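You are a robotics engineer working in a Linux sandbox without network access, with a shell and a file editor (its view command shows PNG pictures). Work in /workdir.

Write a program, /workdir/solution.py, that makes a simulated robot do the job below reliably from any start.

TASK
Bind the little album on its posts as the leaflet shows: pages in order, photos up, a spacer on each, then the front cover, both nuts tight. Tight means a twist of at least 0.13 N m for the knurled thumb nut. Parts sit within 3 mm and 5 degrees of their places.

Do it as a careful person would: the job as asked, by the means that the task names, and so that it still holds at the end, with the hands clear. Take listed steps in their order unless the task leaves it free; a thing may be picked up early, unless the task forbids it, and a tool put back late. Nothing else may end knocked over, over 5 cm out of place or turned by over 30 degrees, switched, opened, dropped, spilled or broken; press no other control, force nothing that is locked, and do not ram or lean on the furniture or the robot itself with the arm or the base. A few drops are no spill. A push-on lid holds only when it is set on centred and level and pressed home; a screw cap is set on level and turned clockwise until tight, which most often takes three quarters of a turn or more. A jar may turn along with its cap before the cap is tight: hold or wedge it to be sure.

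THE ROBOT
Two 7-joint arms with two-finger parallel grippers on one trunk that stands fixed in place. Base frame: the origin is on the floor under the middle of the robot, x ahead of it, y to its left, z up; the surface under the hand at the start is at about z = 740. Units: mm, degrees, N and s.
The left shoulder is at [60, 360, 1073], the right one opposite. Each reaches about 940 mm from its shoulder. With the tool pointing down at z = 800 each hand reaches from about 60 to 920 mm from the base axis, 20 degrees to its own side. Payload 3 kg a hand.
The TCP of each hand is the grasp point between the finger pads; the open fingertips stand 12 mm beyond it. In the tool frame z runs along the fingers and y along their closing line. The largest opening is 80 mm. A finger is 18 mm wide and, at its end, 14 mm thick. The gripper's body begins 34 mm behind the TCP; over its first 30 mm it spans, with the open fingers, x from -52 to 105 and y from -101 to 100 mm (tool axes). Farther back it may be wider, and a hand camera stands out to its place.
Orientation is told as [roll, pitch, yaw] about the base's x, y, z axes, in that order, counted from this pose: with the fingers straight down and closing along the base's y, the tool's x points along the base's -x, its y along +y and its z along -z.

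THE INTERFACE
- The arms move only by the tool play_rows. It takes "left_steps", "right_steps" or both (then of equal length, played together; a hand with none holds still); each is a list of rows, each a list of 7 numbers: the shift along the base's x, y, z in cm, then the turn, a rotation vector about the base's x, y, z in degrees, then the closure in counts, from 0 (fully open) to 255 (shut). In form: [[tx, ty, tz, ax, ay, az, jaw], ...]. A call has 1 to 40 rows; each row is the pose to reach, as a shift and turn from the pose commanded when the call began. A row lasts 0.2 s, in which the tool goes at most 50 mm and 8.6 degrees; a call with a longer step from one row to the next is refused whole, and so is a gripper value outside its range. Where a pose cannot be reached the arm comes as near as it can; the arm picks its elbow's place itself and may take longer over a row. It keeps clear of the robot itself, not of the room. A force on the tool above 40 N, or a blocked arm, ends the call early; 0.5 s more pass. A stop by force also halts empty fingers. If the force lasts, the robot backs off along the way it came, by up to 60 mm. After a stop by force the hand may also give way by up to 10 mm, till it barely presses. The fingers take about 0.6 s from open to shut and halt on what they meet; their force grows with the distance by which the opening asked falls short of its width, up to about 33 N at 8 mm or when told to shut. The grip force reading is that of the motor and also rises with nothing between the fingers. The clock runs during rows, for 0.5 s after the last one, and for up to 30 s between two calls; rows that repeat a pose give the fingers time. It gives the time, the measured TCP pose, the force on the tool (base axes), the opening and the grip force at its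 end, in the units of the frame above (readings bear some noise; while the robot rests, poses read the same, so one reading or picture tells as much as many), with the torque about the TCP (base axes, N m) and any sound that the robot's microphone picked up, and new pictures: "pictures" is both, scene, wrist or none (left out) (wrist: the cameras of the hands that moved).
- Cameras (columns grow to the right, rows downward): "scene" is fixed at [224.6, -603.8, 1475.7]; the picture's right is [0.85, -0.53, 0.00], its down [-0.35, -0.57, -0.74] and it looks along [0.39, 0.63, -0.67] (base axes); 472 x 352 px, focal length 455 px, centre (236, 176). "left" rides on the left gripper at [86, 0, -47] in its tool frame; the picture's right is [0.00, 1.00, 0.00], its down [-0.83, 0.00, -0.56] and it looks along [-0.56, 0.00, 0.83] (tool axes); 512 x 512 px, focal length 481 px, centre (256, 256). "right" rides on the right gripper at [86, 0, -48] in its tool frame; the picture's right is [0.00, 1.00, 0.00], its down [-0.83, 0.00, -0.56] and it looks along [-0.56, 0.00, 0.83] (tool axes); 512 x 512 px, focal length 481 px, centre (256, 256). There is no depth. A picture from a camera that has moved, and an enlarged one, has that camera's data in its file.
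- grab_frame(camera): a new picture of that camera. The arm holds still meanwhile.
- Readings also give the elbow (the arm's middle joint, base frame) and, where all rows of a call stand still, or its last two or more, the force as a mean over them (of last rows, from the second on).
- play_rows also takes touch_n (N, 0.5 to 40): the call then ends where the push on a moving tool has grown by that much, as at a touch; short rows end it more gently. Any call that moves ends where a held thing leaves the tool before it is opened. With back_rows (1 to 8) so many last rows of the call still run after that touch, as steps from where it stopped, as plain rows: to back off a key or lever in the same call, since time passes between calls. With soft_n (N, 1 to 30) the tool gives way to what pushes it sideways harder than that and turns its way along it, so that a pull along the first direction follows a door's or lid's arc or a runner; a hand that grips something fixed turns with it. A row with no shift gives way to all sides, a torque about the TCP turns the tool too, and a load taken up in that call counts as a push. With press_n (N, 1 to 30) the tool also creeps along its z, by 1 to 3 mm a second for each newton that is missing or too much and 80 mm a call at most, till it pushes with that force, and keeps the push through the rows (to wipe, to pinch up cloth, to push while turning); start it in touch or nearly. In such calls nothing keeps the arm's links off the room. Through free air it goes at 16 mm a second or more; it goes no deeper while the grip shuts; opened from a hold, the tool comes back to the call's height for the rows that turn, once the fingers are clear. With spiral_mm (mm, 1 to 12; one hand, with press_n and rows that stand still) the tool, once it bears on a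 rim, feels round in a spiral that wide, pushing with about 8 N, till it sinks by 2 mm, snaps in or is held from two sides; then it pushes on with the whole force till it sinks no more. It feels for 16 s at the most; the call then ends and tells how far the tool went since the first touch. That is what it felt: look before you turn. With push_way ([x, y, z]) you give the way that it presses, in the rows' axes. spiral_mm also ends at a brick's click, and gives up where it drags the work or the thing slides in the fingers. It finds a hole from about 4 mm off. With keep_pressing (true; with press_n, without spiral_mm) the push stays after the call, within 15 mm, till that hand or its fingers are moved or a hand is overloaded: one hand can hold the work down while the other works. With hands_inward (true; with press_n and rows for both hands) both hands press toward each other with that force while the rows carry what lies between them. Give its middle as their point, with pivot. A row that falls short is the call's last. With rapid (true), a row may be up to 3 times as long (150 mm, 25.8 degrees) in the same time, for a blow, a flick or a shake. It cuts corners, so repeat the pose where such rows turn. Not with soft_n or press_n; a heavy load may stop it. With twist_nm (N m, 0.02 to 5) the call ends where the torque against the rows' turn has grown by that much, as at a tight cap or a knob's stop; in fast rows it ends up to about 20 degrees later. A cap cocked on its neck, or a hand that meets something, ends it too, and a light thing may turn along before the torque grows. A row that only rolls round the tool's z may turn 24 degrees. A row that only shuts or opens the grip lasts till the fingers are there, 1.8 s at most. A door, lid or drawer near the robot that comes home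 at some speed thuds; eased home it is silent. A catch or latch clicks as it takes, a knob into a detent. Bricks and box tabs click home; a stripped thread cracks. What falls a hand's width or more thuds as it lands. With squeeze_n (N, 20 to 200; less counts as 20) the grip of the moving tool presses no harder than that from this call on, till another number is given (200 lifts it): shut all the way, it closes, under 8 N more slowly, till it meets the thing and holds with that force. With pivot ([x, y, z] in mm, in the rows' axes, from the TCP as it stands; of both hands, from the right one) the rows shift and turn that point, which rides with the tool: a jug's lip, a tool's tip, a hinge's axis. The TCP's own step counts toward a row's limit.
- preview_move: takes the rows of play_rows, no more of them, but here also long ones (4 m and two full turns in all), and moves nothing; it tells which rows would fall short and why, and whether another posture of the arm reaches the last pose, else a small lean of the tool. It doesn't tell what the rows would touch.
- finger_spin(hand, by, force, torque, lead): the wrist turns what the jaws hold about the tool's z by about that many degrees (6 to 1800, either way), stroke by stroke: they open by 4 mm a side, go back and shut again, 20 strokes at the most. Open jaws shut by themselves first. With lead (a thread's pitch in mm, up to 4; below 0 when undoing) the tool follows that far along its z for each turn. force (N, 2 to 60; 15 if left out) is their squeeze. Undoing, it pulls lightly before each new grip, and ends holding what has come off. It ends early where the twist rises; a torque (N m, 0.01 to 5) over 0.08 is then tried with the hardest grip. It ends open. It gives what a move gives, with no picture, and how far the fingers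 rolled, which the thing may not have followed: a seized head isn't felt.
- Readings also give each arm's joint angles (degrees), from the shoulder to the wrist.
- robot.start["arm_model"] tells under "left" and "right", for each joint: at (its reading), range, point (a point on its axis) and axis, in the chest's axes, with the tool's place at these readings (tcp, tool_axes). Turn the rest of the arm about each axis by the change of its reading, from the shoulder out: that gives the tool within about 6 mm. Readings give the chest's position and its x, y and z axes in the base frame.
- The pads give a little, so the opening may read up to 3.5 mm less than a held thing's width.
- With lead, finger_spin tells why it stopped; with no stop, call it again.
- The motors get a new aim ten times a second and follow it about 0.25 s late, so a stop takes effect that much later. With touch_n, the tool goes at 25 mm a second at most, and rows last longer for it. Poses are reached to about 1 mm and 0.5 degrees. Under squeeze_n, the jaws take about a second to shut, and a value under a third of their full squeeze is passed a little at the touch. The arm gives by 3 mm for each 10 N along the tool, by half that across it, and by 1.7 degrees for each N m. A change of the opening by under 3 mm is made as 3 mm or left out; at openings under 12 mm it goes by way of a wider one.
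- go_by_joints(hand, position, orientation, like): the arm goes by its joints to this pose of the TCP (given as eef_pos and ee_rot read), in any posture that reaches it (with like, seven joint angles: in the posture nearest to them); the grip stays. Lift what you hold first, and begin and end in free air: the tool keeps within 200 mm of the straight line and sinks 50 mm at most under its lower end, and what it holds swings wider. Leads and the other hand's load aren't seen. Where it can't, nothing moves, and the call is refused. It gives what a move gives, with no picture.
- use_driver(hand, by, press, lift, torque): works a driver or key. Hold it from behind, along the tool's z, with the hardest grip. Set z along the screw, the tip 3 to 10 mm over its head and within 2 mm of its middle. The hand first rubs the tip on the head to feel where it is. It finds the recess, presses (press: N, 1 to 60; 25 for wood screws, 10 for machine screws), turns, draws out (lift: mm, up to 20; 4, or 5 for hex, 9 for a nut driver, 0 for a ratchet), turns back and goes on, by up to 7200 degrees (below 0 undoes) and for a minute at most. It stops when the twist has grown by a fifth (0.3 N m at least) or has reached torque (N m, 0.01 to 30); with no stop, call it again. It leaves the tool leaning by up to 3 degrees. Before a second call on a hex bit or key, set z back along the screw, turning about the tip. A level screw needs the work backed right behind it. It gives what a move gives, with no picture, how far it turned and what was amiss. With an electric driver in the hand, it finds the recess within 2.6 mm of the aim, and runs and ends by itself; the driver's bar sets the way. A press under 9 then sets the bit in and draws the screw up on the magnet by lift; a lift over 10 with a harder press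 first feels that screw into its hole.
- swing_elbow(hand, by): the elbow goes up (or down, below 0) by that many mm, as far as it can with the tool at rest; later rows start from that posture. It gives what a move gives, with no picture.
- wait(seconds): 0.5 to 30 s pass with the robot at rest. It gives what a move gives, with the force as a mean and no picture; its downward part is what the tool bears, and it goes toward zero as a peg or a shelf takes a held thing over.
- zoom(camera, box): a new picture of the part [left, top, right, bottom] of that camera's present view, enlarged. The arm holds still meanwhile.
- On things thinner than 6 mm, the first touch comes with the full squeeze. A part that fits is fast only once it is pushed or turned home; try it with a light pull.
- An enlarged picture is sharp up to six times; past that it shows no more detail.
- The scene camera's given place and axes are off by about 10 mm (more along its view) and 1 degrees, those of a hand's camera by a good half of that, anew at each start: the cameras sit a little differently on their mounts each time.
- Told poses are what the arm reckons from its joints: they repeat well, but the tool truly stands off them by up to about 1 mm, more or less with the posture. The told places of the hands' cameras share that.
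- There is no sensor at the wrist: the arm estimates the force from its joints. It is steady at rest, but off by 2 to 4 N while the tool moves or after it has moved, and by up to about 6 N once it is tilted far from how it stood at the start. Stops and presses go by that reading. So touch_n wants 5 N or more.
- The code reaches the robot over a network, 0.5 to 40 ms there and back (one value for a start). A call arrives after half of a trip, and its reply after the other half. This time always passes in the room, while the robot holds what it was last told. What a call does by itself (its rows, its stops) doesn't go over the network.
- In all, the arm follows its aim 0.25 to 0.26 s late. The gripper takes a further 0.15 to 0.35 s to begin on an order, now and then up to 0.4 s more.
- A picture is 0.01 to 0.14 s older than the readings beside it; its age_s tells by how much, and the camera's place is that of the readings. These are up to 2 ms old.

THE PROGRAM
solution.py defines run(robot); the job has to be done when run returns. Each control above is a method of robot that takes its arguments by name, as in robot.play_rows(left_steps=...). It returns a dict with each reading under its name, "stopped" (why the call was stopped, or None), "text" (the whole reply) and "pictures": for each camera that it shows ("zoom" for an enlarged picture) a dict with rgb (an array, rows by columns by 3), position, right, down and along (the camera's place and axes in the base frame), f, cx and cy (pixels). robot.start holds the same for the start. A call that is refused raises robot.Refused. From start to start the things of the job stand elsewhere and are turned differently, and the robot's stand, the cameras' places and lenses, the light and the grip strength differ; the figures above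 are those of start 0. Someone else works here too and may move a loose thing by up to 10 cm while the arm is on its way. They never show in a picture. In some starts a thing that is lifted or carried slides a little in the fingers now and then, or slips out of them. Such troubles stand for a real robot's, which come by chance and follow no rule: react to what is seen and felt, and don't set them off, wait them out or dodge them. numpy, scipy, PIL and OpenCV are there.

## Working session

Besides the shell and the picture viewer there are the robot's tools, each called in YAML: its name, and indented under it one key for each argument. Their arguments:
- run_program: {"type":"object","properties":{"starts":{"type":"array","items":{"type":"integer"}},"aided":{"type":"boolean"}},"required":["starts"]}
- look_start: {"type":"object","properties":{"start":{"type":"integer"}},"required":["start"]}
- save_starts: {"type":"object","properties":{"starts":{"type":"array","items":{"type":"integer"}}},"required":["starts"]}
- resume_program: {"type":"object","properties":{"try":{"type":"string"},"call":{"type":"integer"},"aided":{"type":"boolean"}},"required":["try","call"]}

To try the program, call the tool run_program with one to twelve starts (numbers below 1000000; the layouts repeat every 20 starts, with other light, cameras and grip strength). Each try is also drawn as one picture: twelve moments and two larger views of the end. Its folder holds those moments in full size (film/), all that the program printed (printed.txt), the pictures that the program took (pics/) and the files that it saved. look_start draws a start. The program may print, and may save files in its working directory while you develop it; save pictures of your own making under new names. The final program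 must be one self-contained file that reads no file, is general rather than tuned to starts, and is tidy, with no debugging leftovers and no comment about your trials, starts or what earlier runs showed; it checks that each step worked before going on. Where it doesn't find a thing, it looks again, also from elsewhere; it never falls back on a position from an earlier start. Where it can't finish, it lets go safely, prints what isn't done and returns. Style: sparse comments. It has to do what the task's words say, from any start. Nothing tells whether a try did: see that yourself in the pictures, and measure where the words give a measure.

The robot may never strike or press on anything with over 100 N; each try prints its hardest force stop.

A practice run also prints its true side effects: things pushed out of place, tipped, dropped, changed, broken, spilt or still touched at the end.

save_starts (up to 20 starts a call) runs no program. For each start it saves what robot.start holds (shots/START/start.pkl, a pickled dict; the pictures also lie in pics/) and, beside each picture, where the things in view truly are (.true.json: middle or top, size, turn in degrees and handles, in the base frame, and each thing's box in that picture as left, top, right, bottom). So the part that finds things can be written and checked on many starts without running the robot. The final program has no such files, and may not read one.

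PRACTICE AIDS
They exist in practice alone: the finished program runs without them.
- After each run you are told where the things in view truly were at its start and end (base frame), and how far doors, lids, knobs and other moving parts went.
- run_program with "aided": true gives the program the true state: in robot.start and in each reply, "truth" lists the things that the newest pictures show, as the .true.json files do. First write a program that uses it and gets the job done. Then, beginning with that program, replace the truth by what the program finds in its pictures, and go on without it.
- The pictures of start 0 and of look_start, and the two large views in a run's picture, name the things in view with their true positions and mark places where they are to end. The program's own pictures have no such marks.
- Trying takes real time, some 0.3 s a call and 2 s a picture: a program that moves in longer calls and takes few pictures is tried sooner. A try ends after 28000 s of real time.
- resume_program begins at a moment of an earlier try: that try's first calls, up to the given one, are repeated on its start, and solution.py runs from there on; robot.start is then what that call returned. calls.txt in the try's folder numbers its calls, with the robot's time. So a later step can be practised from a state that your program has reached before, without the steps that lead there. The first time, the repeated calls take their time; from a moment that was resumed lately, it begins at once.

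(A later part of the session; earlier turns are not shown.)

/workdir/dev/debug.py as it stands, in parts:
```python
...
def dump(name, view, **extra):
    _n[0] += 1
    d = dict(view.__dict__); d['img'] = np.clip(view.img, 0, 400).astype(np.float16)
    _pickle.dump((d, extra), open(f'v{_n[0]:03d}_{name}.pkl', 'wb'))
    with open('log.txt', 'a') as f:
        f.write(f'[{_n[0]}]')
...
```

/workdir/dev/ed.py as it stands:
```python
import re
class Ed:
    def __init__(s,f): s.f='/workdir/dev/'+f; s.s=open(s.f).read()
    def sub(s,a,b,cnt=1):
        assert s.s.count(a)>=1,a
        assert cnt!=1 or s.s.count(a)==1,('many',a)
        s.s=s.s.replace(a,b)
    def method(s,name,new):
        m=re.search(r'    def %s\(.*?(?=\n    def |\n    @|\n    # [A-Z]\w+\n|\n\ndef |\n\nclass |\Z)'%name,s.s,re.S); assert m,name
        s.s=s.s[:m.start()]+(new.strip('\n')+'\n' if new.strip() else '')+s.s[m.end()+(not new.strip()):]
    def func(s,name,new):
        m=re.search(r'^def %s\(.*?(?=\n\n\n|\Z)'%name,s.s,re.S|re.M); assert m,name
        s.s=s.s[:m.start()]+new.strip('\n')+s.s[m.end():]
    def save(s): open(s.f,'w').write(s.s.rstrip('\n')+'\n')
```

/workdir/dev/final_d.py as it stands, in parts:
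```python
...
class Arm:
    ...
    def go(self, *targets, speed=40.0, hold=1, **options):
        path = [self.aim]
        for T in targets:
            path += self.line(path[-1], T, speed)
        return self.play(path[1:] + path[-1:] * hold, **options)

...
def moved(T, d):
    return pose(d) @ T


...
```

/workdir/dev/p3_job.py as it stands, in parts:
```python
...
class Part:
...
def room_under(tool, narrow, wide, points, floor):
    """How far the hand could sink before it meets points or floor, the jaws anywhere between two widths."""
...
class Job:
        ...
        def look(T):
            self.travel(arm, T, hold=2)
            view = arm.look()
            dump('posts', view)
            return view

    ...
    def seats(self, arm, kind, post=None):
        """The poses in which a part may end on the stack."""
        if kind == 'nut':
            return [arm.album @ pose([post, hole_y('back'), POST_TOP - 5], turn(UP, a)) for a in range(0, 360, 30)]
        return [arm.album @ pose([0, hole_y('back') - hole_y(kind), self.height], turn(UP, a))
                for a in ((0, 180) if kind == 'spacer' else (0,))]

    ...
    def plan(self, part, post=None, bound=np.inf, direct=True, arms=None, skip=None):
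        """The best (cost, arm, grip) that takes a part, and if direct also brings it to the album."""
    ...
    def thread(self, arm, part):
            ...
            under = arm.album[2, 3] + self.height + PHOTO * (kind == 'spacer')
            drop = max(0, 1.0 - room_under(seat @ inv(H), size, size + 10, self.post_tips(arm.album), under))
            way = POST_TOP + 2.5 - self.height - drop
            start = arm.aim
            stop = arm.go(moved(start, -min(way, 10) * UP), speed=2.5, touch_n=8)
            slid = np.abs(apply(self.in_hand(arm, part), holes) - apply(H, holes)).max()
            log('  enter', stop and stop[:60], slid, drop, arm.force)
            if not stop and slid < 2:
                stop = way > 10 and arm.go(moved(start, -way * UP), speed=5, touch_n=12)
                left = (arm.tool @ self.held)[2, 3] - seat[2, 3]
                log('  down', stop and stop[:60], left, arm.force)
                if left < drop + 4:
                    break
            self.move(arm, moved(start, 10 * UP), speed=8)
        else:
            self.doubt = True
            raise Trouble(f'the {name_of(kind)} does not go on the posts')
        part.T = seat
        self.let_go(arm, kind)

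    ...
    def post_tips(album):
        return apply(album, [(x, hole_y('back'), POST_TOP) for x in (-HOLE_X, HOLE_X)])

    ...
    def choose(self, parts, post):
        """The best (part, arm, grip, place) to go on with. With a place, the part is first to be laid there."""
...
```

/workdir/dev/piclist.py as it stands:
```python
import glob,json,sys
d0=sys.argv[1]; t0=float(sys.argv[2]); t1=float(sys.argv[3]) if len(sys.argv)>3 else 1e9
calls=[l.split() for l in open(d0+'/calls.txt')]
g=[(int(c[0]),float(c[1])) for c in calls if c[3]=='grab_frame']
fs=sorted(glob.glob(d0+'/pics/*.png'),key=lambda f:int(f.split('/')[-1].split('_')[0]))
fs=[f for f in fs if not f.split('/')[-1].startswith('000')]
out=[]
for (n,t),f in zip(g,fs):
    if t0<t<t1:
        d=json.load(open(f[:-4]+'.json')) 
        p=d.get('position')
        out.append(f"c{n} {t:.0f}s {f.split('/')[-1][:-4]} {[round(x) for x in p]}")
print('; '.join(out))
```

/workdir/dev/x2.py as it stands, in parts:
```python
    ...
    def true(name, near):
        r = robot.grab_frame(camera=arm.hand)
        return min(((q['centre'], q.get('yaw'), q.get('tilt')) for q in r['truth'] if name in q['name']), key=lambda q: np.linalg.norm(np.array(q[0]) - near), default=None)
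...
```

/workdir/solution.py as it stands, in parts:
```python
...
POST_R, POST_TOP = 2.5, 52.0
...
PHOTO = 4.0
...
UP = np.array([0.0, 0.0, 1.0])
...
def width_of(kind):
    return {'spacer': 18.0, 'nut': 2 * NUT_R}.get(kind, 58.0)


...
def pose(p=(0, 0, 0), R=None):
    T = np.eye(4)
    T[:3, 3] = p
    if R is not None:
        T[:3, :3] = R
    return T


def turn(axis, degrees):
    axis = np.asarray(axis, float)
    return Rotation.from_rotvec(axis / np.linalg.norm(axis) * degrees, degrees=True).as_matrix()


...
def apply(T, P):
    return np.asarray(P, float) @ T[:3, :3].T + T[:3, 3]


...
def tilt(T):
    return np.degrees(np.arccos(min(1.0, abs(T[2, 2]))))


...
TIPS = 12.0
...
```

```bash
cd /workdir; cp dev/p3_job.py dev/p3_v10.py; cat dev/load.py | head -20; cat > dev/coverplan.py <<'EOF'
import sys,pickle,json,glob,types,numpy as np
src=open(sys.argv[1]).read()
g={}; exec(src,g); globals().update(g)
for st in range(20):
    start=pickle.load(open(f'shots/{st}/start.pkl','rb'))
    robot=types.SimpleNamespace(start=start)
    job=Job(robot)
    T=json.load(open(glob.glob(f'shots/{st}/pics/*scene.true.json')[0]))
    T=T if isinstance(T,list) else T.get('things',T)
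    b=[q for q in T if q['name']=='back cover' or q['name']=='grey project board'][0]
    c=np.array(b.get('centre') or b.get('middle'))
    if b['name']!='back cover': c=c+[40,0,0]
    A=pose([c[0],c[1],766],turn(UP,-90))
    job.album=A
    for a in job.arms: a.album=A
    P=lambda k,dx,dy,yaw=-90: Part(k,pose([c[0]+dx,c[1]+dy,764],turn(UP,yaw)))
    allp=[P('red',-40,-210),P('yellow',-150,210),P('green',70,210),P('teal',-150,-210),P('pink',-40,210),P('cover',70,-210),
          P('spacer',20,325,0),P('spacer',20,380,0),P('spacer',20,-325,0),P('spacer',20,-380,0),P('spacer',-170,0)]
    job.rests=[Part(p.kind,p.T) for p in allp]
    for r in job.rests: r.sure=True
    out=[]
    for kind,parts,h,stack in (('spacer',[allp[5],allp[9]],34.5,['back','pink']),('spacer',[allp[5],allp[7]],34.5,['back','pink']),('cover',[allp[5]],38.5,['back','spacer'])):
        job.parts=parts; job.height=h; job.stack=stack
        part,arm,G,place=job.choose([p for p in parts if p.kind==kind],None)
        if arm is None: out.append(f'{kind} none'); continue
        if place is not None:
            _,arm,G=job.plan(Part(kind,place),skip=part)
        seat=job.seats(arm,kind)[0]; size=width_of(kind)
        drop=1-room_under(seat@G,size,size+10,job.post_tips(A),766+h+PHOTO*(kind=='spacer'))
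        under=-apply(G,TIPS*UP)[2]
        out.append(f"{kind} {'relay ' if place is not None else ''}{arm.hand[0]} under {under:.1f} tilt {tilt(G):.0f} cant {np.degrees(np.arcsin(G[2,1])):.1f} in {POST_TOP-h-drop:.1f}")
    print(st,c[:2],' | '.join(out))
EOF
python3 dev/coverplan.py solution.py
```

```text
import sys, json, glob, pickle, os
from PIL import Image
exec(open('/workdir/dev/p1_vision.py').read()+open('/workdir/dev/p2_arm.py').read())
np.set_printoptions(precision=2,suppress=True,linewidth=200)
def log(*a): print(*[round(float(x), 3) if isinstance(x, (float, np.floating)) else x for x in a])
def pic(f):
    d=json.load(open(f[:-4]+'.json')); d['rgb']=np.array(Image.open(f).convert('RGB')); return d
def undump(f):
    d,extra=pickle.load(open(f,'rb')); v=View.__new__(View); v.__dict__.update(d); v.img=v.img.astype(np.float32); return v,extra
def draw(v,sets,out=None,k=2):
    im=cv2.resize(np.clip(v.img,0,255).astype(np.uint8),None,fx=k,fy=k,interpolation=cv2.INTER_CUBIC)
    for uv,col in sets:
        for u in uv: cv2.circle(im,tuple(int(round(a)) for a in (np.clip(u,-9,9999)+.5)*k-.5),1,col,-1)
    if out: Image.fromarray(im).save(out)
    return im
0 [685.  30.] spacer r under 8.0 tilt 0 cant 0.0 in 4.5 | spacer l under 8.0 tilt 0 cant 0.0 in 4.5 | cover r under 8.0 tilt 0 cant 0.0 in 4.5
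1 [ 785. -170.] spacer r under 8.0 tilt 0 cant 0.0 in 4.5 | spacer relay r under 8.0 tilt 0 cant 0.0 in 4.5 | cover r under 6.0 tilt 2 cant -2.5 in 4.4
2 [635. -70.] spacer r under 8.0 tilt 0 cant 0.0 in 4.5 | spacer l under 8.0 tilt 0 cant 0.0 in 4.5 | cover r under 8.0 tilt 0 cant 0.0 in 4.5
3 [585. -70.] spacer r under 8.0 tilt 0 cant 0.0 in 4.5 | spacer l under 8.0 tilt 0 cant 0.0 in 4.5 | cover r under 8.0 tilt 0 cant 0.0 in 4.5
4 [ 735. -170.] spacer r under 8.0 tilt 0 cant 0.0 in 4.5 | spacer relay r under 8.0 tilt 0 cant 0.0 in 4.5 | cover r under 8.0 tilt 0 cant 0.0 in 4.5
5 [735. -70.] spacer r under 8.0 tilt 0 cant 0.0 in 4.5 | spacer l under 7.8 tilt 12 cant 0.0 in 2.8 | cover r under 8.0 tilt 0 cant 0.0 in 4.5
6 [785. -20.] spacer r under 7.8 tilt 12 cant 0.0 in 2.8 | spacer l under 3.8 tilt 13 cant 5.0 in 4.3 | cover r under 6.0 tilt 6 cant -2.5 in 3.5
7 [785. -70.] spacer r under 8.0 tilt 0 cant 0.0 in 4.5 | spacer relay r under 8.0 tilt 0 cant 0.0 in 4.5 | cover r under 6.0 tilt 2 cant -2.5 in 4.4
8 [735. -70.] spacer r under 8.0 tilt 0 cant 0.0 in 4.5 | spacer l under 7.8 tilt 12 cant 0.0 in 2.8 | cover r under 8.0 tilt 0 cant 0.0 in 4.5
9 [ 585. -120.] spacer r under 8.0 tilt 0 cant 0.0 in 4.5 | spacer l under 8.0 tilt 0 cant 0.0 in 4.5 | cover r under 8.0 tilt 0 cant 0.0 in 4.5
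10 [ 685. -120.] spacer r under 8.0 tilt 0 cant 0.0 in 4.5 | spacer l under 8.0 tilt 0 cant 0.0 in 4.5 | cover r under 8.0 tilt 0 cant 0.0 in 4.5Traceback (most recent call last):
  File "/workdir/dev/coverplan.py", line 10, in <module>
    b=[q for q in T if q['name']=='back cover' or q['name']=='grey project board'][0]
      ~~~~~~~~~~~~~~~~~~~~~~~~~~~~~~~~~~~~~~~~~~~~~~~~~~~~~~~~~~~~~~~~~~~~~~~~~~~~^^^
IndexError: list index out of range
```

```bash
cd /workdir; python3 - <<'EOF'
import sys
sys.path.insert(0,'dev')
from ed import Ed
e=Ed('p3_job.py')
e.sub("""                stop = way > 10 and arm.go(moved(start, -way * UP), speed=5, touch_n=12)
""","""                # Little of the posts is left for the cover, so with it the fingers go on down beside the stack.
                stop = arm.go(moved(start, -max(way, 7 * (kind == 'cover')) * UP), speed=5, touch_n=12)
""")
e.sub("""                if left < drop + 4:
""","""                if left < np.clip(POST_TOP - self.height - 2, drop + 1.5, drop + 4):
""")
e.save()
EOF
grep -n "def look(T)" -A6 dev/p3_job.py; cat dev/final.py
```

```text
314:        def look(T):
315-            self.travel(arm, T, hold=2)
316-            view = arm.look()
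317-            dump('posts', view)
318-            return view
319-
320-        def fit_posts(views, T, reaches):
"""Builds the clean solution.py from the parts."""
import ast, re
src = ''.join(open(f'/workdir/dev/{f}').read() for f in ('p1_vision.py', 'p2_arm.py', 'p3_job.py'))
lines = src.split('\n')
drop = {i for i, l in enumerate(lines) if l.endswith('# DEV')}
for node in ast.walk(ast.parse(src)):
    if isinstance(node, ast.Expr) and isinstance(node.value, ast.Call) and getattr(node.value.func, 'id', '') in ('log', 'dump', 'postmortem', 'truth'):
        drop |= set(range(node.lineno - 1, node.end_lineno))
out = '\n'.join(l for i, l in enumerate(lines) if i not in drop)
compile(out, 'solution.py', 'exec')
assert not re.search(r'(?<![\w.])(log|dump|postmortem|truth|open)\(', re.sub(r'#.*', '', out))
open('/workdir/solution.py', 'w').write(out)
tree = ast.parse(out)
for f in ast.walk(tree):
    if isinstance(f, ast.FunctionDef):
        stored = {n.id for n in ast.walk(f) if isinstance(n, ast.Name) and isinstance(n.ctx, ast.Store)} | {a.arg for a in f.args.args}
        loaded = {n.id for n in ast.walk(f) if isinstance(n, ast.Name) and isinstance(n.ctx, ast.Load)}
        if stored - loaded - {'_'}: print('unused in', f.name, stored - loaded - {'_'})
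        if len(re.findall(r'\b%s\b' % f.name, out)) < 2 and f.name not in ('__init__', 'run'): print('unused function', f.name)
for n in tree.body:
    if isinstance(n, ast.Assign):
        for t in ast.walk(n.targets[0]):
            if isinstance(t, ast.Name) and len(re.findall(r'\b%s\b' % t.id, out)) < 2: print('unused constant', t.id)
print(len(out.split('\n')), 'lines; over 125 columns:', [i + 1 for i, l in enumerate(out.split('\n')) if len(l) > 125])
```

```bash
cd /workdir; python3 - <<'EOF'
import sys
sys.path.insert(0,'dev')
from ed import Ed
e=Ed('p3_job.py')
e.sub("""            view = arm.look()
            dump('posts', view)
            return view
""","""            return arm.look()
""")
e.sub("""                stop = arm.go(moved(start, -max(way, 7 * (kind == 'cover')) * UP), speed=5, touch_n=12)
""","""                arm.go(moved(start, -max(way, 7 * (kind == 'cover')) * UP), speed=5, touch_n=12)
""")
e.sub("log('  down', stop and stop[:60], left, arm.force)","log('  down', left, arm.force)")
e.save()
EOF
python3 dev/final.py; diff dev/final_d.py solution.py; cp solution.py dev/final_e.py; python3 dev/smoke.py 2>&1 | tail -5 | cut -c1-200
```

```text
1886 lines; over 125 columns: []
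1046,1047c1046
<             view = arm.look()
<             return view
---
>             return arm.look()
1414c1413,1414
<                 stop = way > 10 and arm.go(moved(start, -way * UP), speed=5, touch_n=12)
---
>                 # Little of the posts is left for the cover, so with it the fingers go on down beside the stack.
>                 arm.go(moved(start, -max(way, 7 * (kind == 'cover')) * UP), speed=5, touch_n=12)
1416c1416
<                 if left < drop + 4:
---
>                 if left < np.clip(POST_TOP - self.height - 2, drop + 1.5, drop + 4):
  shoved [ 781.95 -172.7   769.74] None
shove spacer right -106.419 1 [ 790.28 -185.17  769.42] [ 781.95 -172.7   769.74] 15.0
  shoved [ 781.95 -172.7   769.74] None
shove spacer right -102.754 1 [ 790.28 -185.17  769.42] [ 781.95 -172.7   769.74] 15.0
  shoved [ 781.95 -172.7   769.74] None
```

run_program:
  starts: [146,166,99,100,101,102,103,104,105,107,186,206]

```text
start 146: the program ran to its end; ended at 1203 s after 747 calls; force stops 0; side effects: none; picture: runs/045_start146/film.png
truly, at the start (base frame, mm): red album page middle [745.0, -230.0, 767.0], turned -90.0 degrees; spacer strip middle [805.0, 305.0, 766.0], turned 0.0 degrees; yellow album page middle [635.0, 190.0, 767.0], turned -90.0 degrees; spacer strip middle [805.0, 360.0, 766.0], turned 0.0 degrees; green album page middle [855.0, 190.0, 767.0], turned -90.0 degrees; spacer strip middle [805.0, -345.0, 766.0], turned 0.0 degrees; teal album page middle [635.0, -230.0, 767.0], turned -90.0 degrees; spacer strip middle [805.0, -400.0, 766.0], turned 0.0 degrees; pink album page middle [745.0, 190.0, 767.0], turned -90.0 degrees; spacer strip middle [615.0, -20.0, 766.0], turned -90.0 degrees; front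 cover middle [855.0, -230.0, 766.0], turned -90.0 degrees; knurled thumb nut middle [680.0, 15.0, 759.0], turned -90.0 degrees; knurled thumb nut middle [680.0, -55.0, 759.0], turned -90.0 degrees; grey project board middle [745.0, -20.0, 755.0], turned -90.0 degrees; back cover middle [785.0, -20.0, 792.0], turned -90.0 degrees
truly, at the end (base frame, mm): red album page middle [785.0, -18.0, 773.0], turned -90.0 degrees; yellow album page middle [785.0, -18.0, 780.0], turned -91.0 degrees; green album page middle [784.0, -18.0, 787.0], turned -91.0 degrees; teal album page middle [785.0, -18.0, 794.0], turned -91.0 degrees; pink album page middle [785.0, -18.0, 801.0], turned -91.0 degrees; front cover middle [785.0, -19.0, 806.0], turned -91.0 degrees; knurled thumb nut middle [805.0, 31.0, 814.0], turned 136.0 degrees; knurled thumb nut middle [805.0, -69.0, 814.0], turned -172.0 degrees; back cover middle [785.0, -19.0, 792.0], turned -90.0 degrees; grey project board middle [745.0, -19.0, 755.0], turned -90.0 degrees
Trying again: the right arm stopped: out of reach.
The album is bound; the nuts hold against 0.31 and 0.28 N m.

start 166: the program ran to its end; ended at 1093 s after 648 calls; force stops 0; side effects: none; picture: runs/045_start166/film.png
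truly, at the start (base frame, mm): red album page middle [745.0, -230.0, 767.0], turned -90.0 degrees; spacer strip middle [805.0, 305.0, 766.0], turned 0.0 degrees; yellow album page middle [635.0, 190.0, 767.0], turned -90.0 degrees; spacer strip middle [805.0, 360.0, 766.0], turned 0.0 degrees; green album page middle [855.0, 190.0, 767.0], turned -90.0 degrees; spacer strip middle [805.0, -345.0, 766.0], turned 0.0 degrees; teal album page middle [635.0, -230.0, 767.0], turned -90.0 degrees; spacer strip middle [805.0, -400.0, 766.0], turned 0.0 degrees; pink album page middle [745.0, 190.0, 767.0], turned -90.0 degrees; spacer strip middle [615.0, -20.0, 766.0], turned -90.0 degrees; front cover middle [855.0, -230.0, 766.0], turned -90.0 degrees; knurled thumb nut middle [680.0, 15.0, 759.0], turned -90.0 degrees; knurled thumb nut middle [680.0, -55.0, 759.0], turned -90.0 degrees; grey project board middle [745.0, -20.0, 755.0], turned -90.0 degrees; back cover middle [785.0, -20.0, 792.0], turned -90.0 degrees
truly, at the end (base frame, mm): red album page middle [785.0, -20.0, 773.0], turned -91.0 degrees; yellow album page middle [785.0, -19.0, 780.0], turned -90.0 degrees; green album page middle [785.0, -19.0, 787.0], turned -90.0 degrees; teal album page middle [785.0, -20.0, 794.0], turned -90.0 degrees; pink album page middle [785.0, -20.0, 801.0], turned -91.0 degrees; front cover middle [785.0, -20.0, 806.0], turned -90.0 degrees; knurled thumb nut middle [805.0, 30.0, 814.0], turned 155.0 degrees; knurled thumb nut middle [805.0, -70.0, 814.0], turned -155.0 degrees; back cover middle [785.0, -20.0, 792.0], turned -90.0 degrees; grey project board middle [745.0, -20.0, 755.0], turned -90.0 degrees
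Trying again: the right arm stopped: out of reach.
The album is bound; the nuts hold against 0.20 and 0.16 N m.

start 99: the program ran to its end; ended at 1026 s after 633 calls; force stops 0; side effects: none; picture: runs/045_start99/film.png
truly, at the start (base frame, mm): red album page middle [545.0, -180.0, 767.0], turned -90.0 degrees; spacer strip middle [605.0, 355.0, 766.0], turned 0.0 degrees; yellow album page middle [435.0, 240.0, 767.0], turned -90.0 degrees; spacer strip middle [605.0, 410.0, 766.0], turned 0.0 degrees; green album page middle [655.0, 240.0, 767.0], turned -90.0 degrees; spacer strip middle [605.0, -295.0, 766.0], turned 0.0 degrees; teal album page middle [435.0, -180.0, 767.0], turned -90.0 degrees; spacer strip middle [605.0, -350.0, 766.0], turned 0.0 degrees; pink album page middle [545.0, 240.0, 767.0], turned -90.0 degrees; spacer strip middle [415.0, 30.0, 766.0], turned -90.0 degrees; front cover middle [655.0, -180.0, 766.0], turned -90.0 degrees; knurled thumb nut middle [480.0, 65.0, 759.0], turned -90.0 degrees; knurled thumb nut middle [480.0, -5.0, 759.0], turned -90.0 degrees; back cover middle [585.0, 30.0, 792.0], turned -90.0 degrees; grey project board middle [545.0, 30.0, 755.0], turned -90.0 degrees; red twine middle [662.0, 512.0, 745.0]
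truly, at the end (base frame, mm): red album page middle [584.0, 30.0, 773.0], turned -90.0 degrees; spacer strip middle [604.0, 31.0, 782.0], turned -91.0 degrees; yellow album page middle [584.0, 31.0, 780.0], turned -90.0 degrees; spacer strip middle [605.0, 31.0, 789.0], turned -90.0 degrees; green album page middle [585.0, 31.0, 787.0], turned -91.0 degrees; spacer strip middle [604.0, 31.0, 796.0], turned 90.0 degrees; teal album page middle [585.0, 30.0, 794.0], turned -91.0 degrees; spacer strip middle [604.0, 31.0, 803.0], turned 90.0 degrees; pink album page middle [585.0, 31.0, 801.0], turned -90.0 degrees; spacer strip middle [605.0, 31.0, 775.0], turned -90.0 degrees; front cover middle [584.0, 31.0, 807.0], turned -90.0 degrees; knurled thumb nut middle [605.0, 80.0, 814.0], turned 160.0 degrees; knurled thumb nut middle [605.0, -20.0, 814.0], turned -148.0 degrees; red twine middle [662.0, 512.0, 745.0]; back cover middle [585.0, 31.0, 792.0], turned -90.0 degrees; grey project board middle [545.0, 30.0, 755.0], turned -90.0 degrees
The album is bound; the nuts hold against 0.33 and 0.24 N m.

start 100: the program ran to its end; ended at 942 s after 590 calls; force stops 0; side effects: none; picture: runs/045_start100/film.png
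truly, at the start (base frame, mm): red album page middle [645.0, -180.0, 767.0], turned -90.0 degrees; spacer strip middle [705.0, 355.0, 766.0], turned 0.0 degrees; yellow album page middle [535.0, 240.0, 767.0], turned -90.0 degrees; spacer strip middle [705.0, 410.0, 766.0], turned 0.0 degrees; green album page middle [755.0, 240.0, 767.0], turned -90.0 degrees; spacer strip middle [705.0, -295.0, 766.0], turned 0.0 degrees; teal album page middle [535.0, -180.0, 767.0], turned -90.0 degrees; spacer strip middle [705.0, -350.0, 766.0], turned 0.0 degrees; pink album page middle [645.0, 240.0, 767.0], turned -90.0 degrees; spacer strip middle [515.0, 30.0, 766.0], turned -90.0 degrees; front cover middle [755.0, -180.0, 766.0], turned -90.0 degrees; knurled thumb nut middle [574.0, 81.0, 759.0], turned -144.0 degrees; back cover middle [685.0, 30.0, 792.0], turned -90.0 degrees; grey project board middle [645.0, 30.0, 755.0], turned -90.0 degrees
truly, at the end (base frame, mm): red album page middle [686.0, 30.0, 773.0], turned -90.0 degrees; spacer strip middle [705.0, 30.0, 782.0], turned -90.0 degrees; yellow album page middle [685.0, 30.0, 780.0], turned -90.0 degrees; spacer strip middle [706.0, 30.0, 789.0], turned -90.0 degrees; green album page middle [685.0, 30.0, 787.0], turned -90.0 degrees; spacer strip middle [706.0, 29.0, 796.0], turned 90.0 degrees; teal album page middle [686.0, 30.0, 794.0], turned -90.0 degrees; spacer strip middle [705.0, 30.0, 803.0], turned 90.0 degrees; pink album page middle [686.0, 30.0, 801.0], turned -91.0 degrees; spacer strip middle [705.0, 29.0, 775.0], turned -90.0 degrees; front cover middle [686.0, 30.0, 806.0], turned -90.0 degrees; knurled thumb nut middle [705.0, 80.0, 814.0], turned 96.0 degrees; knurled thumb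 nut middle [705.0, -20.0, 814.0], turned -156.0 degrees; back cover middle [685.0, 30.0, 792.0], turned -90.0 degrees; grey project board middle [645.0, 30.0, 755.0], turned -90.0 degrees
The album is bound; the nuts hold against 0.28 and 0.23 N m.

start 101: the program ran to its end; ended at 1236 s after 788 calls; force stops 0; side effects: none; picture: runs/045_start101/film.png
truly, at the start (base frame, mm): red album page middle [745.0, -380.0, 767.0], turned -90.0 degrees; spacer strip middle [805.0, 155.0, 766.0], turned 0.0 degrees; yellow album page middle [635.0, 40.0, 767.0], turned -90.0 degrees; spacer strip middle [805.0, 210.0, 766.0], turned 0.0 degrees; green album page middle [855.0, 40.0, 767.0], turned -90.0 degrees; spacer strip middle [805.0, -495.0, 766.0], turned 0.0 degrees; teal album page middle [635.0, -380.0, 767.0], turned -90.0 degrees; spacer strip middle [805.0, -550.0, 766.0], turned 0.0 degrees; pink album page middle [745.0, 40.0, 767.0], turned -90.0 degrees; spacer strip middle [615.0, -170.0, 766.0], turned -90.0 degrees; front cover middle [855.0, -380.0, 766.0], turned -90.0 degrees; knurled thumb nut middle [665.0, -123.0, 759.0], turned 16.0 degrees; knurled thumb nut middle [680.0, -205.0, 759.0], turned -90.0 degrees; red twine middle [862.0, 312.0, 745.0]; grey project board middle [745.0, -170.0, 755.0], turned -90.0 degrees; back cover middle [785.0, -170.0, 792.0], turned -90.0 degrees
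truly, at the end (base frame, mm): red album page middle [785.0, -170.0, 773.0], turned -91.0 degrees; yellow album page middle [785.0, -170.0, 780.0], turned -90.0 degrees; spacer strip middle [805.0, -170.0, 803.0], turned -91.0 degrees; green album page middle [785.0, -169.0, 787.0], turned -91.0 degrees; teal album page middle [785.0, -170.0, 794.0], turned -90.0 degrees; pink album page middle [785.0, -170.0, 801.0], turned -91.0 degrees; front cover middle [785.0, -169.0, 807.0], turned -91.0 degrees; knurled thumb nut middle [805.0, -120.0, 814.0], turned -28.0 degrees; knurled thumb nut middle [805.0, -220.0, 814.0], turned -144.0 degrees; back cover middle [785.0, -170.0, 792.0], turned -90.0 degrees; grey project board middle [745.0, -170.0, 755.0], turned -90.0 degrees
Trying again: the spacer slid in the fingers.
Trying again: the spacer slid in the fingers.
Trying again: the spacer slid in the fingers.
Trying again: the spacer slid in the fingers.
Trying again: the right arm stopped: stopped in row 8 (right hand): the held thing left the tool; the commanded pose is now the measured one.
The album is bound; the nuts hold against 0.15 and 0.17 N m.

start 102: the program ran to its end; ended at 997 s after 601 calls; force stops 0; side effects: none; picture: runs/045_start102/film.png
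truly, at the start (base frame, mm): red album page middle [595.0, -280.0, 767.0], turned -90.0 degrees; spacer strip middle [655.0, 255.0, 766.0], turned 0.0 degrees; yellow album page middle [485.0, 140.0, 767.0], turned -90.0 degrees; spacer strip middle [655.0, 310.0, 766.0], turned 0.0 degrees; green album page middle [705.0, 140.0, 767.0], turned -90.0 degrees; spacer strip middle [655.0, -395.0, 766.0], turned 0.0 degrees; teal album page middle [485.0, -280.0, 767.0], turned -90.0 degrees; spacer strip middle [655.0, -450.0, 766.0], turned 0.0 degrees; pink album page middle [595.0, 140.0, 767.0], turned -90.0 degrees; spacer strip middle [465.0, -70.0, 766.0], turned -90.0 degrees; front cover middle [705.0, -280.0, 766.0], turned -90.0 degrees; knurled thumb nut middle [546.0, -25.0, 759.0], turned 76.0 degrees; knurled thumb nut middle [530.0, -105.0, 759.0], turned -90.0 degrees; back cover middle [635.0, -70.0, 792.0], turned -90.0 degrees; grey project board middle [595.0, -70.0, 755.0], turned -90.0 degrees; album leaflet middle [894.0, -70.0, 873.0], turned -90.0 degrees
truly, at the end (base frame, mm): red album page middle [635.0, -70.0, 773.0], turned -90.0 degrees; yellow album page middle [635.0, -70.0, 780.0], turned -90.0 degrees; spacer strip middle [655.0, -70.0, 803.0], turned -91.0 degrees; green album page middle [635.0, -71.0, 787.0], turned -90.0 degrees; teal album page middle [635.0, -70.0, 794.0], turned -90.0 degrees; pink album page middle [635.0, -71.0, 801.0], turned -91.0 degrees; front cover middle [635.0, -70.0, 806.0], turned -91.0 degrees; knurled thumb nut middle [655.0, -120.0, 814.0], turned 19.0 degrees; knurled thumb nut middle [655.0, -20.0, 814.0], turned -180.0 degrees; back cover middle [635.0, -70.0, 792.0], turned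 -90.0 degrees; grey project board middle [595.0, -70.0, 755.0], turned -90.0 degrees; red twine middle [712.0, 412.0, 745.0]
The album is bound; the nuts hold against 0.29 and 0.30 N m.

start 103: the program ran to its end; ended at 1099 s after 669 calls; force stops 0; side effects: none; picture: runs/045_start103/film.png
truly, at the start (base frame, mm): red album page middle [545.0, -280.0, 767.0], turned -90.0 degrees; spacer strip middle [605.0, 255.0, 766.0], turned 0.0 degrees; yellow album page middle [435.0, 140.0, 767.0], turned -90.0 degrees; spacer strip middle [605.0, 310.0, 766.0], turned 0.0 degrees; green album page middle [655.0, 140.0, 767.0], turned -90.0 degrees; spacer strip middle [605.0, -395.0, 766.0], turned 0.0 degrees; teal album page middle [435.0, -280.0, 767.0], turned -90.0 degrees; spacer strip middle [605.0, -450.0, 766.0], turned 0.0 degrees; pink album page middle [545.0, 140.0, 767.0], turned -90.0 degrees; spacer strip middle [415.0, -70.0, 766.0], turned -90.0 degrees; front cover middle [655.0, -280.0, 766.0], turned -90.0 degrees; knurled thumb nut middle [480.0, -105.0, 759.0], turned -90.0 degrees; back cover middle [585.0, -70.0, 792.0], turned -90.0 degrees; grey project board middle [545.0, -70.0, 755.0], turned -90.0 degrees; album leaflet middle [844.0, -101.0, 873.0], turned -87.0 degrees
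truly, at the end (base frame, mm): red album page middle [586.0, -69.0, 773.0], turned -90.0 degrees; yellow album page middle [586.0, -69.0, 780.0], turned -91.0 degrees; spacer strip middle [606.0, -69.0, 803.0], turned -90.0 degrees; green album page middle [586.0, -69.0, 787.0], turned -90.0 degrees; teal album page middle [586.0, -69.0, 794.0], turned -90.0 degrees; pink album page middle [586.0, -69.0, 801.0], turned -90.0 degrees; front cover middle [586.0, -69.0, 806.0], turned -91.0 degrees; knurled thumb nut middle [605.0, -20.0, 814.0], turned -166.0 degrees; knurled thumb nut middle [605.0, -120.0, 814.0], turned 170.0 degrees; back cover middle [585.0, -69.0, 792.0], turned -90.0 degrees; grey project board middle [545.0, -70.0, 755.0], turned -90.0 degrees
Trying again: the spacer slid in the fingers.
Trying again: the spacer slid in the fingers.
Trying again: the spacer slid in the fingers.
The album is bound; the nuts hold against 0.34 and 0.31 N m.

start 104: the program ran to its end; ended at 978 s after 590 calls; force stops 0; side effects: none; picture: runs/045_start104/film.png
truly, at the start (base frame, mm): red album page middle [695.0, -380.0, 767.0], turned -90.0 degrees; spacer strip middle [755.0, 155.0, 766.0], turned 0.0 degrees; yellow album page middle [585.0, 40.0, 767.0], turned -90.0 degrees; spacer strip middle [755.0, 210.0, 766.0], turned 0.0 degrees; green album page middle [805.0, 40.0, 767.0], turned -90.0 degrees; spacer strip middle [755.0, -495.0, 766.0], turned 0.0 degrees; teal album page middle [585.0, -380.0, 767.0], turned -90.0 degrees; spacer strip middle [755.0, -550.0, 766.0], turned 0.0 degrees; pink album page middle [695.0, 40.0, 767.0], turned -90.0 degrees; spacer strip middle [565.0, -170.0, 766.0],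 turned -90.0 degrees; front cover middle [805.0, -380.0, 766.0], turned -90.0 degrees; knurled thumb nut middle [630.0, -135.0, 759.0], turned -90.0 degrees; knurled thumb nut middle [630.0, -205.0, 759.0], turned -90.0 degrees; grey project board middle [695.0, -170.0, 755.0], turned -90.0 degrees; back cover middle [735.0, -170.0, 792.0], turned -90.0 degrees
truly, at the end (base frame, mm): red album page middle [735.0, -170.0, 773.0], turned -91.0 degrees; yellow album page middle [735.0, -169.0, 780.0], turned -91.0 degrees; spacer strip middle [755.0, -170.0, 803.0], turned -91.0 degrees; green album page middle [735.0, -169.0, 787.0], turned -91.0 degrees; teal album page middle [735.0, -170.0, 794.0], turned -91.0 degrees; pink album page middle [735.0, -170.0, 801.0], turned -91.0 degrees; front cover middle [735.0, -170.0, 806.0], turned -91.0 degrees; knurled thumb nut middle [755.0, -219.0, 814.0], turned 157.0 degrees; knurled thumb nut middle [755.0, -119.0, 814.0], turned 173.0 degrees; back cover middle [735.0, -169.0, 792.0], turned -90.0 degrees; grey project board middle [695.0, -170.0, 755.0], turned -90.0 degrees
Trying again: the nut is not where it was.
The album is bound; the nuts hold against 0.32 and 0.36 N m.

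start 105: the program ran to its end; ended at 983 s after 590 calls; force stops 0; side effects: none; picture: runs/045_start105/film.png
truly, at the start (base frame, mm): red album page middle [695.0, -280.0, 767.0], turned -90.0 degrees; spacer strip middle [755.0, 255.0, 766.0], turned 0.0 degrees; yellow album page middle [585.0, 140.0, 767.0], turned -90.0 degrees; spacer strip middle [755.0, 310.0, 766.0], turned 0.0 degrees; green album page middle [805.0, 140.0, 767.0], turned -90.0 degrees; spacer strip middle [755.0, -395.0, 766.0], turned 0.0 degrees; teal album page middle [585.0, -280.0, 767.0], turned -90.0 degrees; spacer strip middle [755.0, -450.0, 766.0], turned 0.0 degrees; pink album page middle [695.0, 140.0, 767.0], turned -90.0 degrees; spacer strip middle [565.0, -70.0, 766.0], turned -90.0 degrees; front cover middle [805.0, -280.0, 766.0], turned -90.0 degrees; knurled thumb nut middle [630.0, -35.0, 759.0], turned -90.0 degrees; knurled thumb nut middle [627.0, -124.0, 759.0], turned 14.0 degrees; back cover middle [735.0, -70.0, 792.0], turned -90.0 degrees; grey project board middle [695.0, -70.0, 755.0], turned -90.0 degrees
truly, at the end (base frame, mm): red album page middle [736.0, -69.0, 773.0], turned -91.0 degrees; spacer strip middle [755.0, -69.0, 796.0], turned -90.0 degrees; yellow album page middle [736.0, -69.0, 780.0], turned -91.0 degrees; spacer strip middle [755.0, -69.0, 802.0], turned -90.0 degrees; green album page middle [735.0, -69.0, 787.0], turned -90.0 degrees; spacer strip middle [756.0, -69.0, 782.0], turned 89.0 degrees; teal album page middle [735.0, -70.0, 794.0], turned -91.0 degrees; spacer strip middle [755.0, -69.0, 789.0], turned 90.0 degrees; pink album page middle [735.0, -69.0, 801.0], turned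 -90.0 degrees; spacer strip middle [756.0, -69.0, 775.0], turned -90.0 degrees; front cover middle [735.0, -70.0, 806.0], turned -91.0 degrees; knurled thumb nut middle [755.0, -120.0, 814.0], turned -170.0 degrees; knurled thumb nut middle [755.0, -20.0, 814.0], turned -102.0 degrees; back cover middle [735.0, -69.0, 792.0], turned -90.0 degrees; grey project board middle [695.0, -70.0, 755.0], turned -90.0 degrees
The album is bound; the nuts hold against 0.49 and 0.45 N m.

start 107: the program ran to its end; ended at 1053 s after 605 calls; force stops 0; side effects: none; picture: runs/045_start107/film.png
truly, at the start (base frame, mm): red album page middle [745.0, -280.0, 767.0], turned -90.0 degrees; spacer strip middle [805.0, 255.0, 766.0], turned 0.0 degrees; yellow album page middle [635.0, 140.0, 767.0], turned -90.0 degrees; spacer strip middle [805.0, 310.0, 766.0], turned 0.0 degrees; green album page middle [855.0, 140.0, 767.0], turned -90.0 degrees; spacer strip middle [805.0, -395.0, 766.0], turned 0.0 degrees; teal album page middle [635.0, -280.0, 767.0], turned -90.0 degrees; spacer strip middle [805.0, -450.0, 766.0], turned 0.0 degrees; pink album page middle [745.0, 140.0, 767.0], turned -90.0 degrees; spacer strip middle [615.0, -70.0, 766.0], turned -90.0 degrees; front cover middle [855.0, -280.0, 766.0], turned -90.0 degrees; knurled thumb nut middle [680.0, -35.0, 759.0], turned -90.0 degrees; knurled thumb nut middle [679.0, -95.0, 759.0], turned -105.0 degrees; back cover middle [785.0, -70.0, 792.0], turned -90.0 degrees; grey project board middle [745.0, -70.0, 755.0], turned -90.0 degrees
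truly, at the end (base frame, mm): red album page middle [785.0, -70.0, 773.0], turned -91.0 degrees; yellow album page middle [785.0, -70.0, 780.0], turned -91.0 degrees; spacer strip middle [804.0, -71.0, 802.0], turned -91.0 degrees; green album page middle [785.0, -70.0, 787.0], turned -90.0 degrees; teal album page middle [785.0, -70.0, 794.0], turned -91.0 degrees; pink album page middle [785.0, -70.0, 801.0], turned -91.0 degrees; front cover middle [785.0, -70.0, 806.0], turned -91.0 degrees; knurled thumb nut middle [805.0, -20.0, 814.0], turned 164.0 degrees; knurled thumb nut middle [805.0, -120.0, 814.0], turned 160.0 degrees; back cover middle [785.0, -70.0, 792.0], turned -90.0 degrees; grey project board middle [745.0, -70.0, 755.0], turned -90.0 degrees
The album is bound; the nuts hold against 0.42 and 0.38 N m.

start 186: the program ran to its end; ended at 2257 s after 526 calls; force stops 0; side effects: none; picture: runs/045_start186/film.png
truly, at the start (base frame, mm): red album page middle [745.0, -230.0, 767.0], turned -90.0 degrees; spacer strip middle [805.0, 305.0, 766.0], turned 0.0 degrees; yellow album page middle [635.0, 190.0, 767.0], turned -90.0 degrees; spacer strip middle [805.0, 360.0, 766.0], turned 0.0 degrees; green album page middle [855.0, 190.0, 767.0], turned -90.0 degrees; spacer strip middle [805.0, -345.0, 766.0], turned 0.0 degrees; teal album page middle [635.0, -230.0, 767.0], turned -90.0 degrees; spacer strip middle [805.0, -400.0, 766.0], turned 0.0 degrees; pink album page middle [745.0, 190.0, 767.0], turned -90.0 degrees; spacer strip middle [615.0, -20.0, 766.0], turned -90.0 degrees; front cover middle [855.0, -230.0, 766.0], turned -90.0 degrees; knurled thumb nut middle [680.0, 15.0, 759.0], turned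 -90.0 degrees; knurled thumb nut middle [680.0, -55.0, 759.0], turned -90.0 degrees; grey project board middle [745.0, -20.0, 755.0], turned -90.0 degrees; back cover middle [785.0, -20.0, 792.0], turned -90.0 degrees; red twine middle [862.0, 462.0, 745.0]
truly, at the end (base frame, mm): red album page middle [758.0, -130.0, 771.0], turned -31.0 degrees; spacer strip middle [805.0, 305.0, 766.0], turned 0.0 degrees; yellow album page middle [785.0, -19.0, 772.0], turned -90.0 degrees; spacer strip middle [805.0, 360.0, 766.0], turned 0.0 degrees; green album page middle [855.0, 190.0, 767.0], turned -90.0 degrees; teal album page middle [635.0, -230.0, 767.0], turned -90.0 degrees; spacer strip middle [805.0, -400.0, 766.0], turned 0.0 degrees; pink album page middle [745.0, 190.0, 767.0], turned -90.0 degrees; spacer strip middle [615.0, -20.0, 766.0], turned -90.0 degrees; front cover middle [858.0, -231.0, 766.0], turned -91.0 degrees; knurled thumb nut middle [680.0, 15.0, 759.0], turned -90.0 degrees; knurled thumb nut middle [680.0, -55.0, 759.0], turned -90.0 degrees
Trying again: the spacer is not seen well in the fingers.
Trying again: the yellow page is not seen flat on the stack.
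Trying again: the yellow page is out of reach.
Trying again: the yellow page is out of reach.
Trying again: the yellow page is out of reach.
Trying again: the yellow page is out of reach.
Trying again: the yellow page is not where it was moved to.
Trying again: the yellow page is not where it was moved to.
Trying again: the yellow page is not where it was.
Trying again: the yellow page is not where it was moved to.
Trying again: the yellow page is not where it was moved to.
Not done: the yellow page could not be put on. Still to go on: yellow page, green page, teal page, pink page, front cover, spacer, spacer, spacer, spacer, nut, nut.

start 206: the program ran to its end; ended at 1749 s after 703 calls; force stops 0; side effects: none; picture: runs/045_start206/film.png
truly, at the start (base frame, mm): red album page middle [745.0, -230.0, 767.0], turned -90.0 degrees; spacer strip middle [805.0, 305.0, 766.0], turned 0.0 degrees; yellow album page middle [635.0, 190.0, 767.0], turned -90.0 degrees; spacer strip middle [805.0, 360.0, 766.0], turned 0.0 degrees; green album page middle [855.0, 190.0, 767.0], turned -90.0 degrees; spacer strip middle [805.0, -345.0, 766.0], turned 0.0 degrees; teal album page middle [635.0, -230.0, 767.0], turned -90.0 degrees; spacer strip middle [805.0, -400.0, 766.0], turned 0.0 degrees; pink album page middle [745.0, 190.0, 767.0], turned -90.0 degrees; spacer strip middle [615.0, -20.0, 766.0], turned -90.0 degrees; front cover middle [855.0, -230.0, 766.0], turned -90.0 degrees; knurled thumb nut middle [680.0, 15.0, 759.0], turned -90.0 degrees; knurled thumb nut middle [680.0, -55.0, 759.0], turned -90.0 degrees; back cover middle [785.0, -20.0, 792.0], turned -90.0 degrees; grey project board middle [745.0, -20.0, 755.0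], turned -90.0 degrees
truly, at the end (base frame, mm): red album page middle [785.0, -19.0, 773.0], turned -90.0 degrees; spacer strip middle [805.0, 306.0, 766.0], turned 0.0 degrees; yellow album page middle [784.0, -19.0, 780.0], turned -90.0 degrees; spacer strip middle [806.0, -345.0, 766.0], turned 0.0 degrees; green album page middle [785.0, -19.0, 787.0], turned -90.0 degrees; teal album page middle [785.0, -19.0, 794.0], turned -90.0 degrees; pink album page middle [745.0, 190.0, 767.0], turned -90.0 degrees; front cover middle [855.0, -230.0, 766.0], turned -90.0 degrees; knurled thumb nut middle [680.0, 15.0, 759.0], turned -90.0 degrees; knurled thumb nut middle [680.0, -55.0, 759.0], turned -90.0 degrees
Trying again: the right arm stopped: out of reach.
Trying again: the spacer is not in the fingers.
Trying again: the right arm stopped: out of reach.
Trying again: the left arm stopped: stopped in row 6 (left hand): the held thing left the tool; the commanded pose is now the measured one.
Trying again: the spacer is not where it was moved to.
Trying again: the spacer is not where it was moved to.
Trying again: the spacer could not be picked up.
Trying again: the right arm stopped: out of reach.
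Trying again: the right arm stopped: out of reach.
Trying again: the right arm stopped: out of reach.
Trying again: the right arm stopped: out of reach.
Trying again: the right arm stopped: out of reach.
Trying again: the right arm stopped: out of reach.
Not done: the spacer could not be put on. Still to go on: pink page, front cover, spacer, spacer, nut, nut.
```

```bash
cd /workdir; python3 dev/piclist.py runs/045_start186 120 420; echo; python3 dev/piclist.py runs/045_start206 120 900
```

```text
c48 121s 064_right [701, -26, 940]; c50 125s 066_right [802, -104, 911]; c52 126s 068_right [765, -103, 915]; c55 135s 072_left [795, 73, 908]; c57 137s 074_left [762, 69, 915]; c60 145s 078_right [748, -327, 903]; c62 146s 080_right [746, -320, 826]; c65 150s 084_right [746, -321, 806]; c68 156s 087_right [785, -110, 874]; c74 163s 094_right [785, -110, 853]; c78 169s 099_right [786, -110, 904]; c80 176s 101_right [686, -345, 885]; c82 177s 103_right [691, -346, 806]; c85 181s 107_right [692, -346, 788]; c89 192s 112_right [806, -134, 854]; c93 196s 116_right [806, -134, 844]; c95 197s 118_right [806, -135, 854]; c103 205s 127_right [806, -135, 841]; c105 207s 129_right [806, -134, 848]; c113 215s 138_right [807, -134, 831]; c122 231s 148_right [746, -351, 885]; c124 232s 150_right [746, -346, 807]; c127 236s 154_right [747, -345, 788]; c130 242s 157_right [806, -135, 853]; c138 251s 166_right [806, -135, 834]; c142 257s 170_right [806, -135, 886]; c144 261s 172_right [636, 93, 905]; c146 262s 175_right [635, 98, 825]; c149 266s 178_right [635, 98, 805]; c152 272s 181_right [785, -111, 872]; c158 279s 188_right [786, -112, 851]; c162 285s 192_right [785, -112, 903]; c168 293s 199_right [785, -107, 914]; c174 301s 205_right [785, -107, 912]; c180 309s 212_right [785, -107,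 913]; c188 323s 220_right [638, -21, 1030]; c190 326s 223_right [709, 105, 1030]; c192 331s 225_right [712, -148, 1030]; c194 364s 228_right [854, -148, 1032]; c197 401s 232_left [641, 320, 1194]; c199 408s 234_left [640, 82, 1194]; c202 419s 237_right [640, -220, 1193]

c47 123s 063_right [804, -97, 892]; c49 125s 065_right [769, -94, 898]; c52 134s 069_left [802, 74, 902]; c54 135s 071_left [769, 70, 911]; c57 144s 075_right [742, -325, 901]; c59 145s 077_right [742, -317, 822]; c62 149s 081_right [742, -317, 803]; c65 155s 084_right [782, -105, 870]; c73 163s 093_right [782, -106, 849]; c77 169s 098_right [782, -106, 899]; c79 173s 100_right [614, -136, 885]; c81 175s 102_right [611, -130, 805]; c83 177s 105_right [611, -135, 883]; c85 178s 107_right [611, -130, 806]; c88 182s 110_right [612, -129, 786]; c100 208s 124_right [611, -140, 882]; c102 209s 126_right [611, -135, 804]; c108 222s 133_right [470, -25, 1026]; c110 225s 136_right [542, 98, 1026]; c112 229s 138_right [542, -148, 1026]; c114 244s 141_right [610, -126, 882]; c116 245s 143_right [610, -119, 804]; c119 249s 146_right [610, -118, 785]; c122 255s 149_right [802, -117, 853]; c130 263s 158_right [803, -118, 831]; c134 269s 162_right [803, -117, 888]; c136 272s 165_right [635, 84, 915]; c138 273s 167_right [632, 84, 910]; c140 275s 169_right [632, 90, 830]; c143 279s 172_right [632, 89, 810]; c146 285s 175_right [782, -120, 877]; c156 297s 186_right [783, -121, 856]; c160 303s 190_right [783, -120, 909]; c162 309s 193_right [688, -351, 878]; c164 310s 195_right [696, -347, 804]; c167 314s 198_right [696, -347, 784]; c171 325s 202_right [802, -129, 852]; c179 333s 211_right [802, -127, 830]; c183 339s 215_right [803, -128, 886]; c186 349s 219_left [852, 157, 915]; c189 357s 222_left [853, 322, 897]; c191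 358s 224_left [854, 315, 818]; c194 362s 227_left [853, 316, 799]; c197 370s 231_left [784, 106, 866]; c201 374s 235_left [784, 106, 845]; c204 378s 238_left [783, 105, 865]; c212 387s 246_left [783, 106, 846]; c216 392s 251_left [783, 106, 904]; c219 403s 254_right [693, -405, 899]; c221 404s 256_right [700, -401, 822]; c224 408s 259_right [700, -401, 803]; c236 435s 272_right [737, -341, 903]; c238 436s 274_right [734, -339, 824]; c241 440s 278_right [734, -338, 806]; c244 446s 281_right [800, -124, 876]; c256 459s 293_right [802, -124, 854]; c260 464s 298_right [803, -125, 915]; c262 467s 300_right [630, -336, 909]; c264 468s 302_right [630, -329, 831]; c267 472s 305_right [630, -330, 812]; c270 479s 308_right [781, -118, 879]; c282 492s 321_right [784, -119, 857]; c286 497s 325_right [784, -120, 921]; c289 508s 328_left [684, 358, 887]; c291 510s 330_left [689, 358, 808]; c294 514s 334_left [689, 359, 789]; c301 524s 341_left [655, 312, 1030]; c303 527s 343_left [728, 437, 1031]; c305 531s 345_left [728, 185, 1031]; c313 567s 354_left [633, 348, 1031]; c315 570s 356_left [706, 474, 1031]; c317 575s 358_left [705, 221, 1031]; c323 604s 365_left [625, 359, 1030]; c325 607s 367_left [699, 486, 1031]; c327 611s 369_left [698, 232, 1030]; c330 624s 373_left [844, 485, 1031]; c333 639s 376_left [626, 359, 1031]; c335 642s 378_left [698, 485, 1030]; c337 646s 380_left [698, 232, 1031]; c340 659s 384_left [844, 486, 1031]; c342 672s 386_left [521, 180, 1194]; c344 677s 388_left [521, -89, 1194]; c347 686s 391_right [520, -360, 1193]; c350 692s 395_left [536, 358, 1031]; c352 695s 397_left [608, 485, 1031]; c354 699s 399_left [609, 233, 1031]; c356 708s 401_left [626, 508, 1031]; c358 711s 403_left [698, 636, 1031]; c360 716s 405_left [698, 383, 1031]; c362 724s 407_left [625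, 209, 1031]; c364 726s 409_left [698, 335, 1031]; c366 731s 412_left [698, 83, 1031]; c368 741s 414_left [716, 358, 1031]; c370 744s 416_left [788, 485, 1030]; c372 748s 418_left [788, 233, 1031]; c378 774s 425_left [670, 352, 1031]; c380 777s 427_left [742, 479, 1032]; c382 781s 429_left [743, 227, 1031]; c389 818s 437_left [580, 358, 1030]; c391 821s 439_left [653, 484, 1031]; c393 826s 441_left [653, 232, 1031]; c401 863s 450_left [566, 349, 1031]; c403 866s 452_left [638, 475, 1031]; c405 870s 454_left [639, 223, 1031]; c411 900s 460_left [557, 358, 1031]
```

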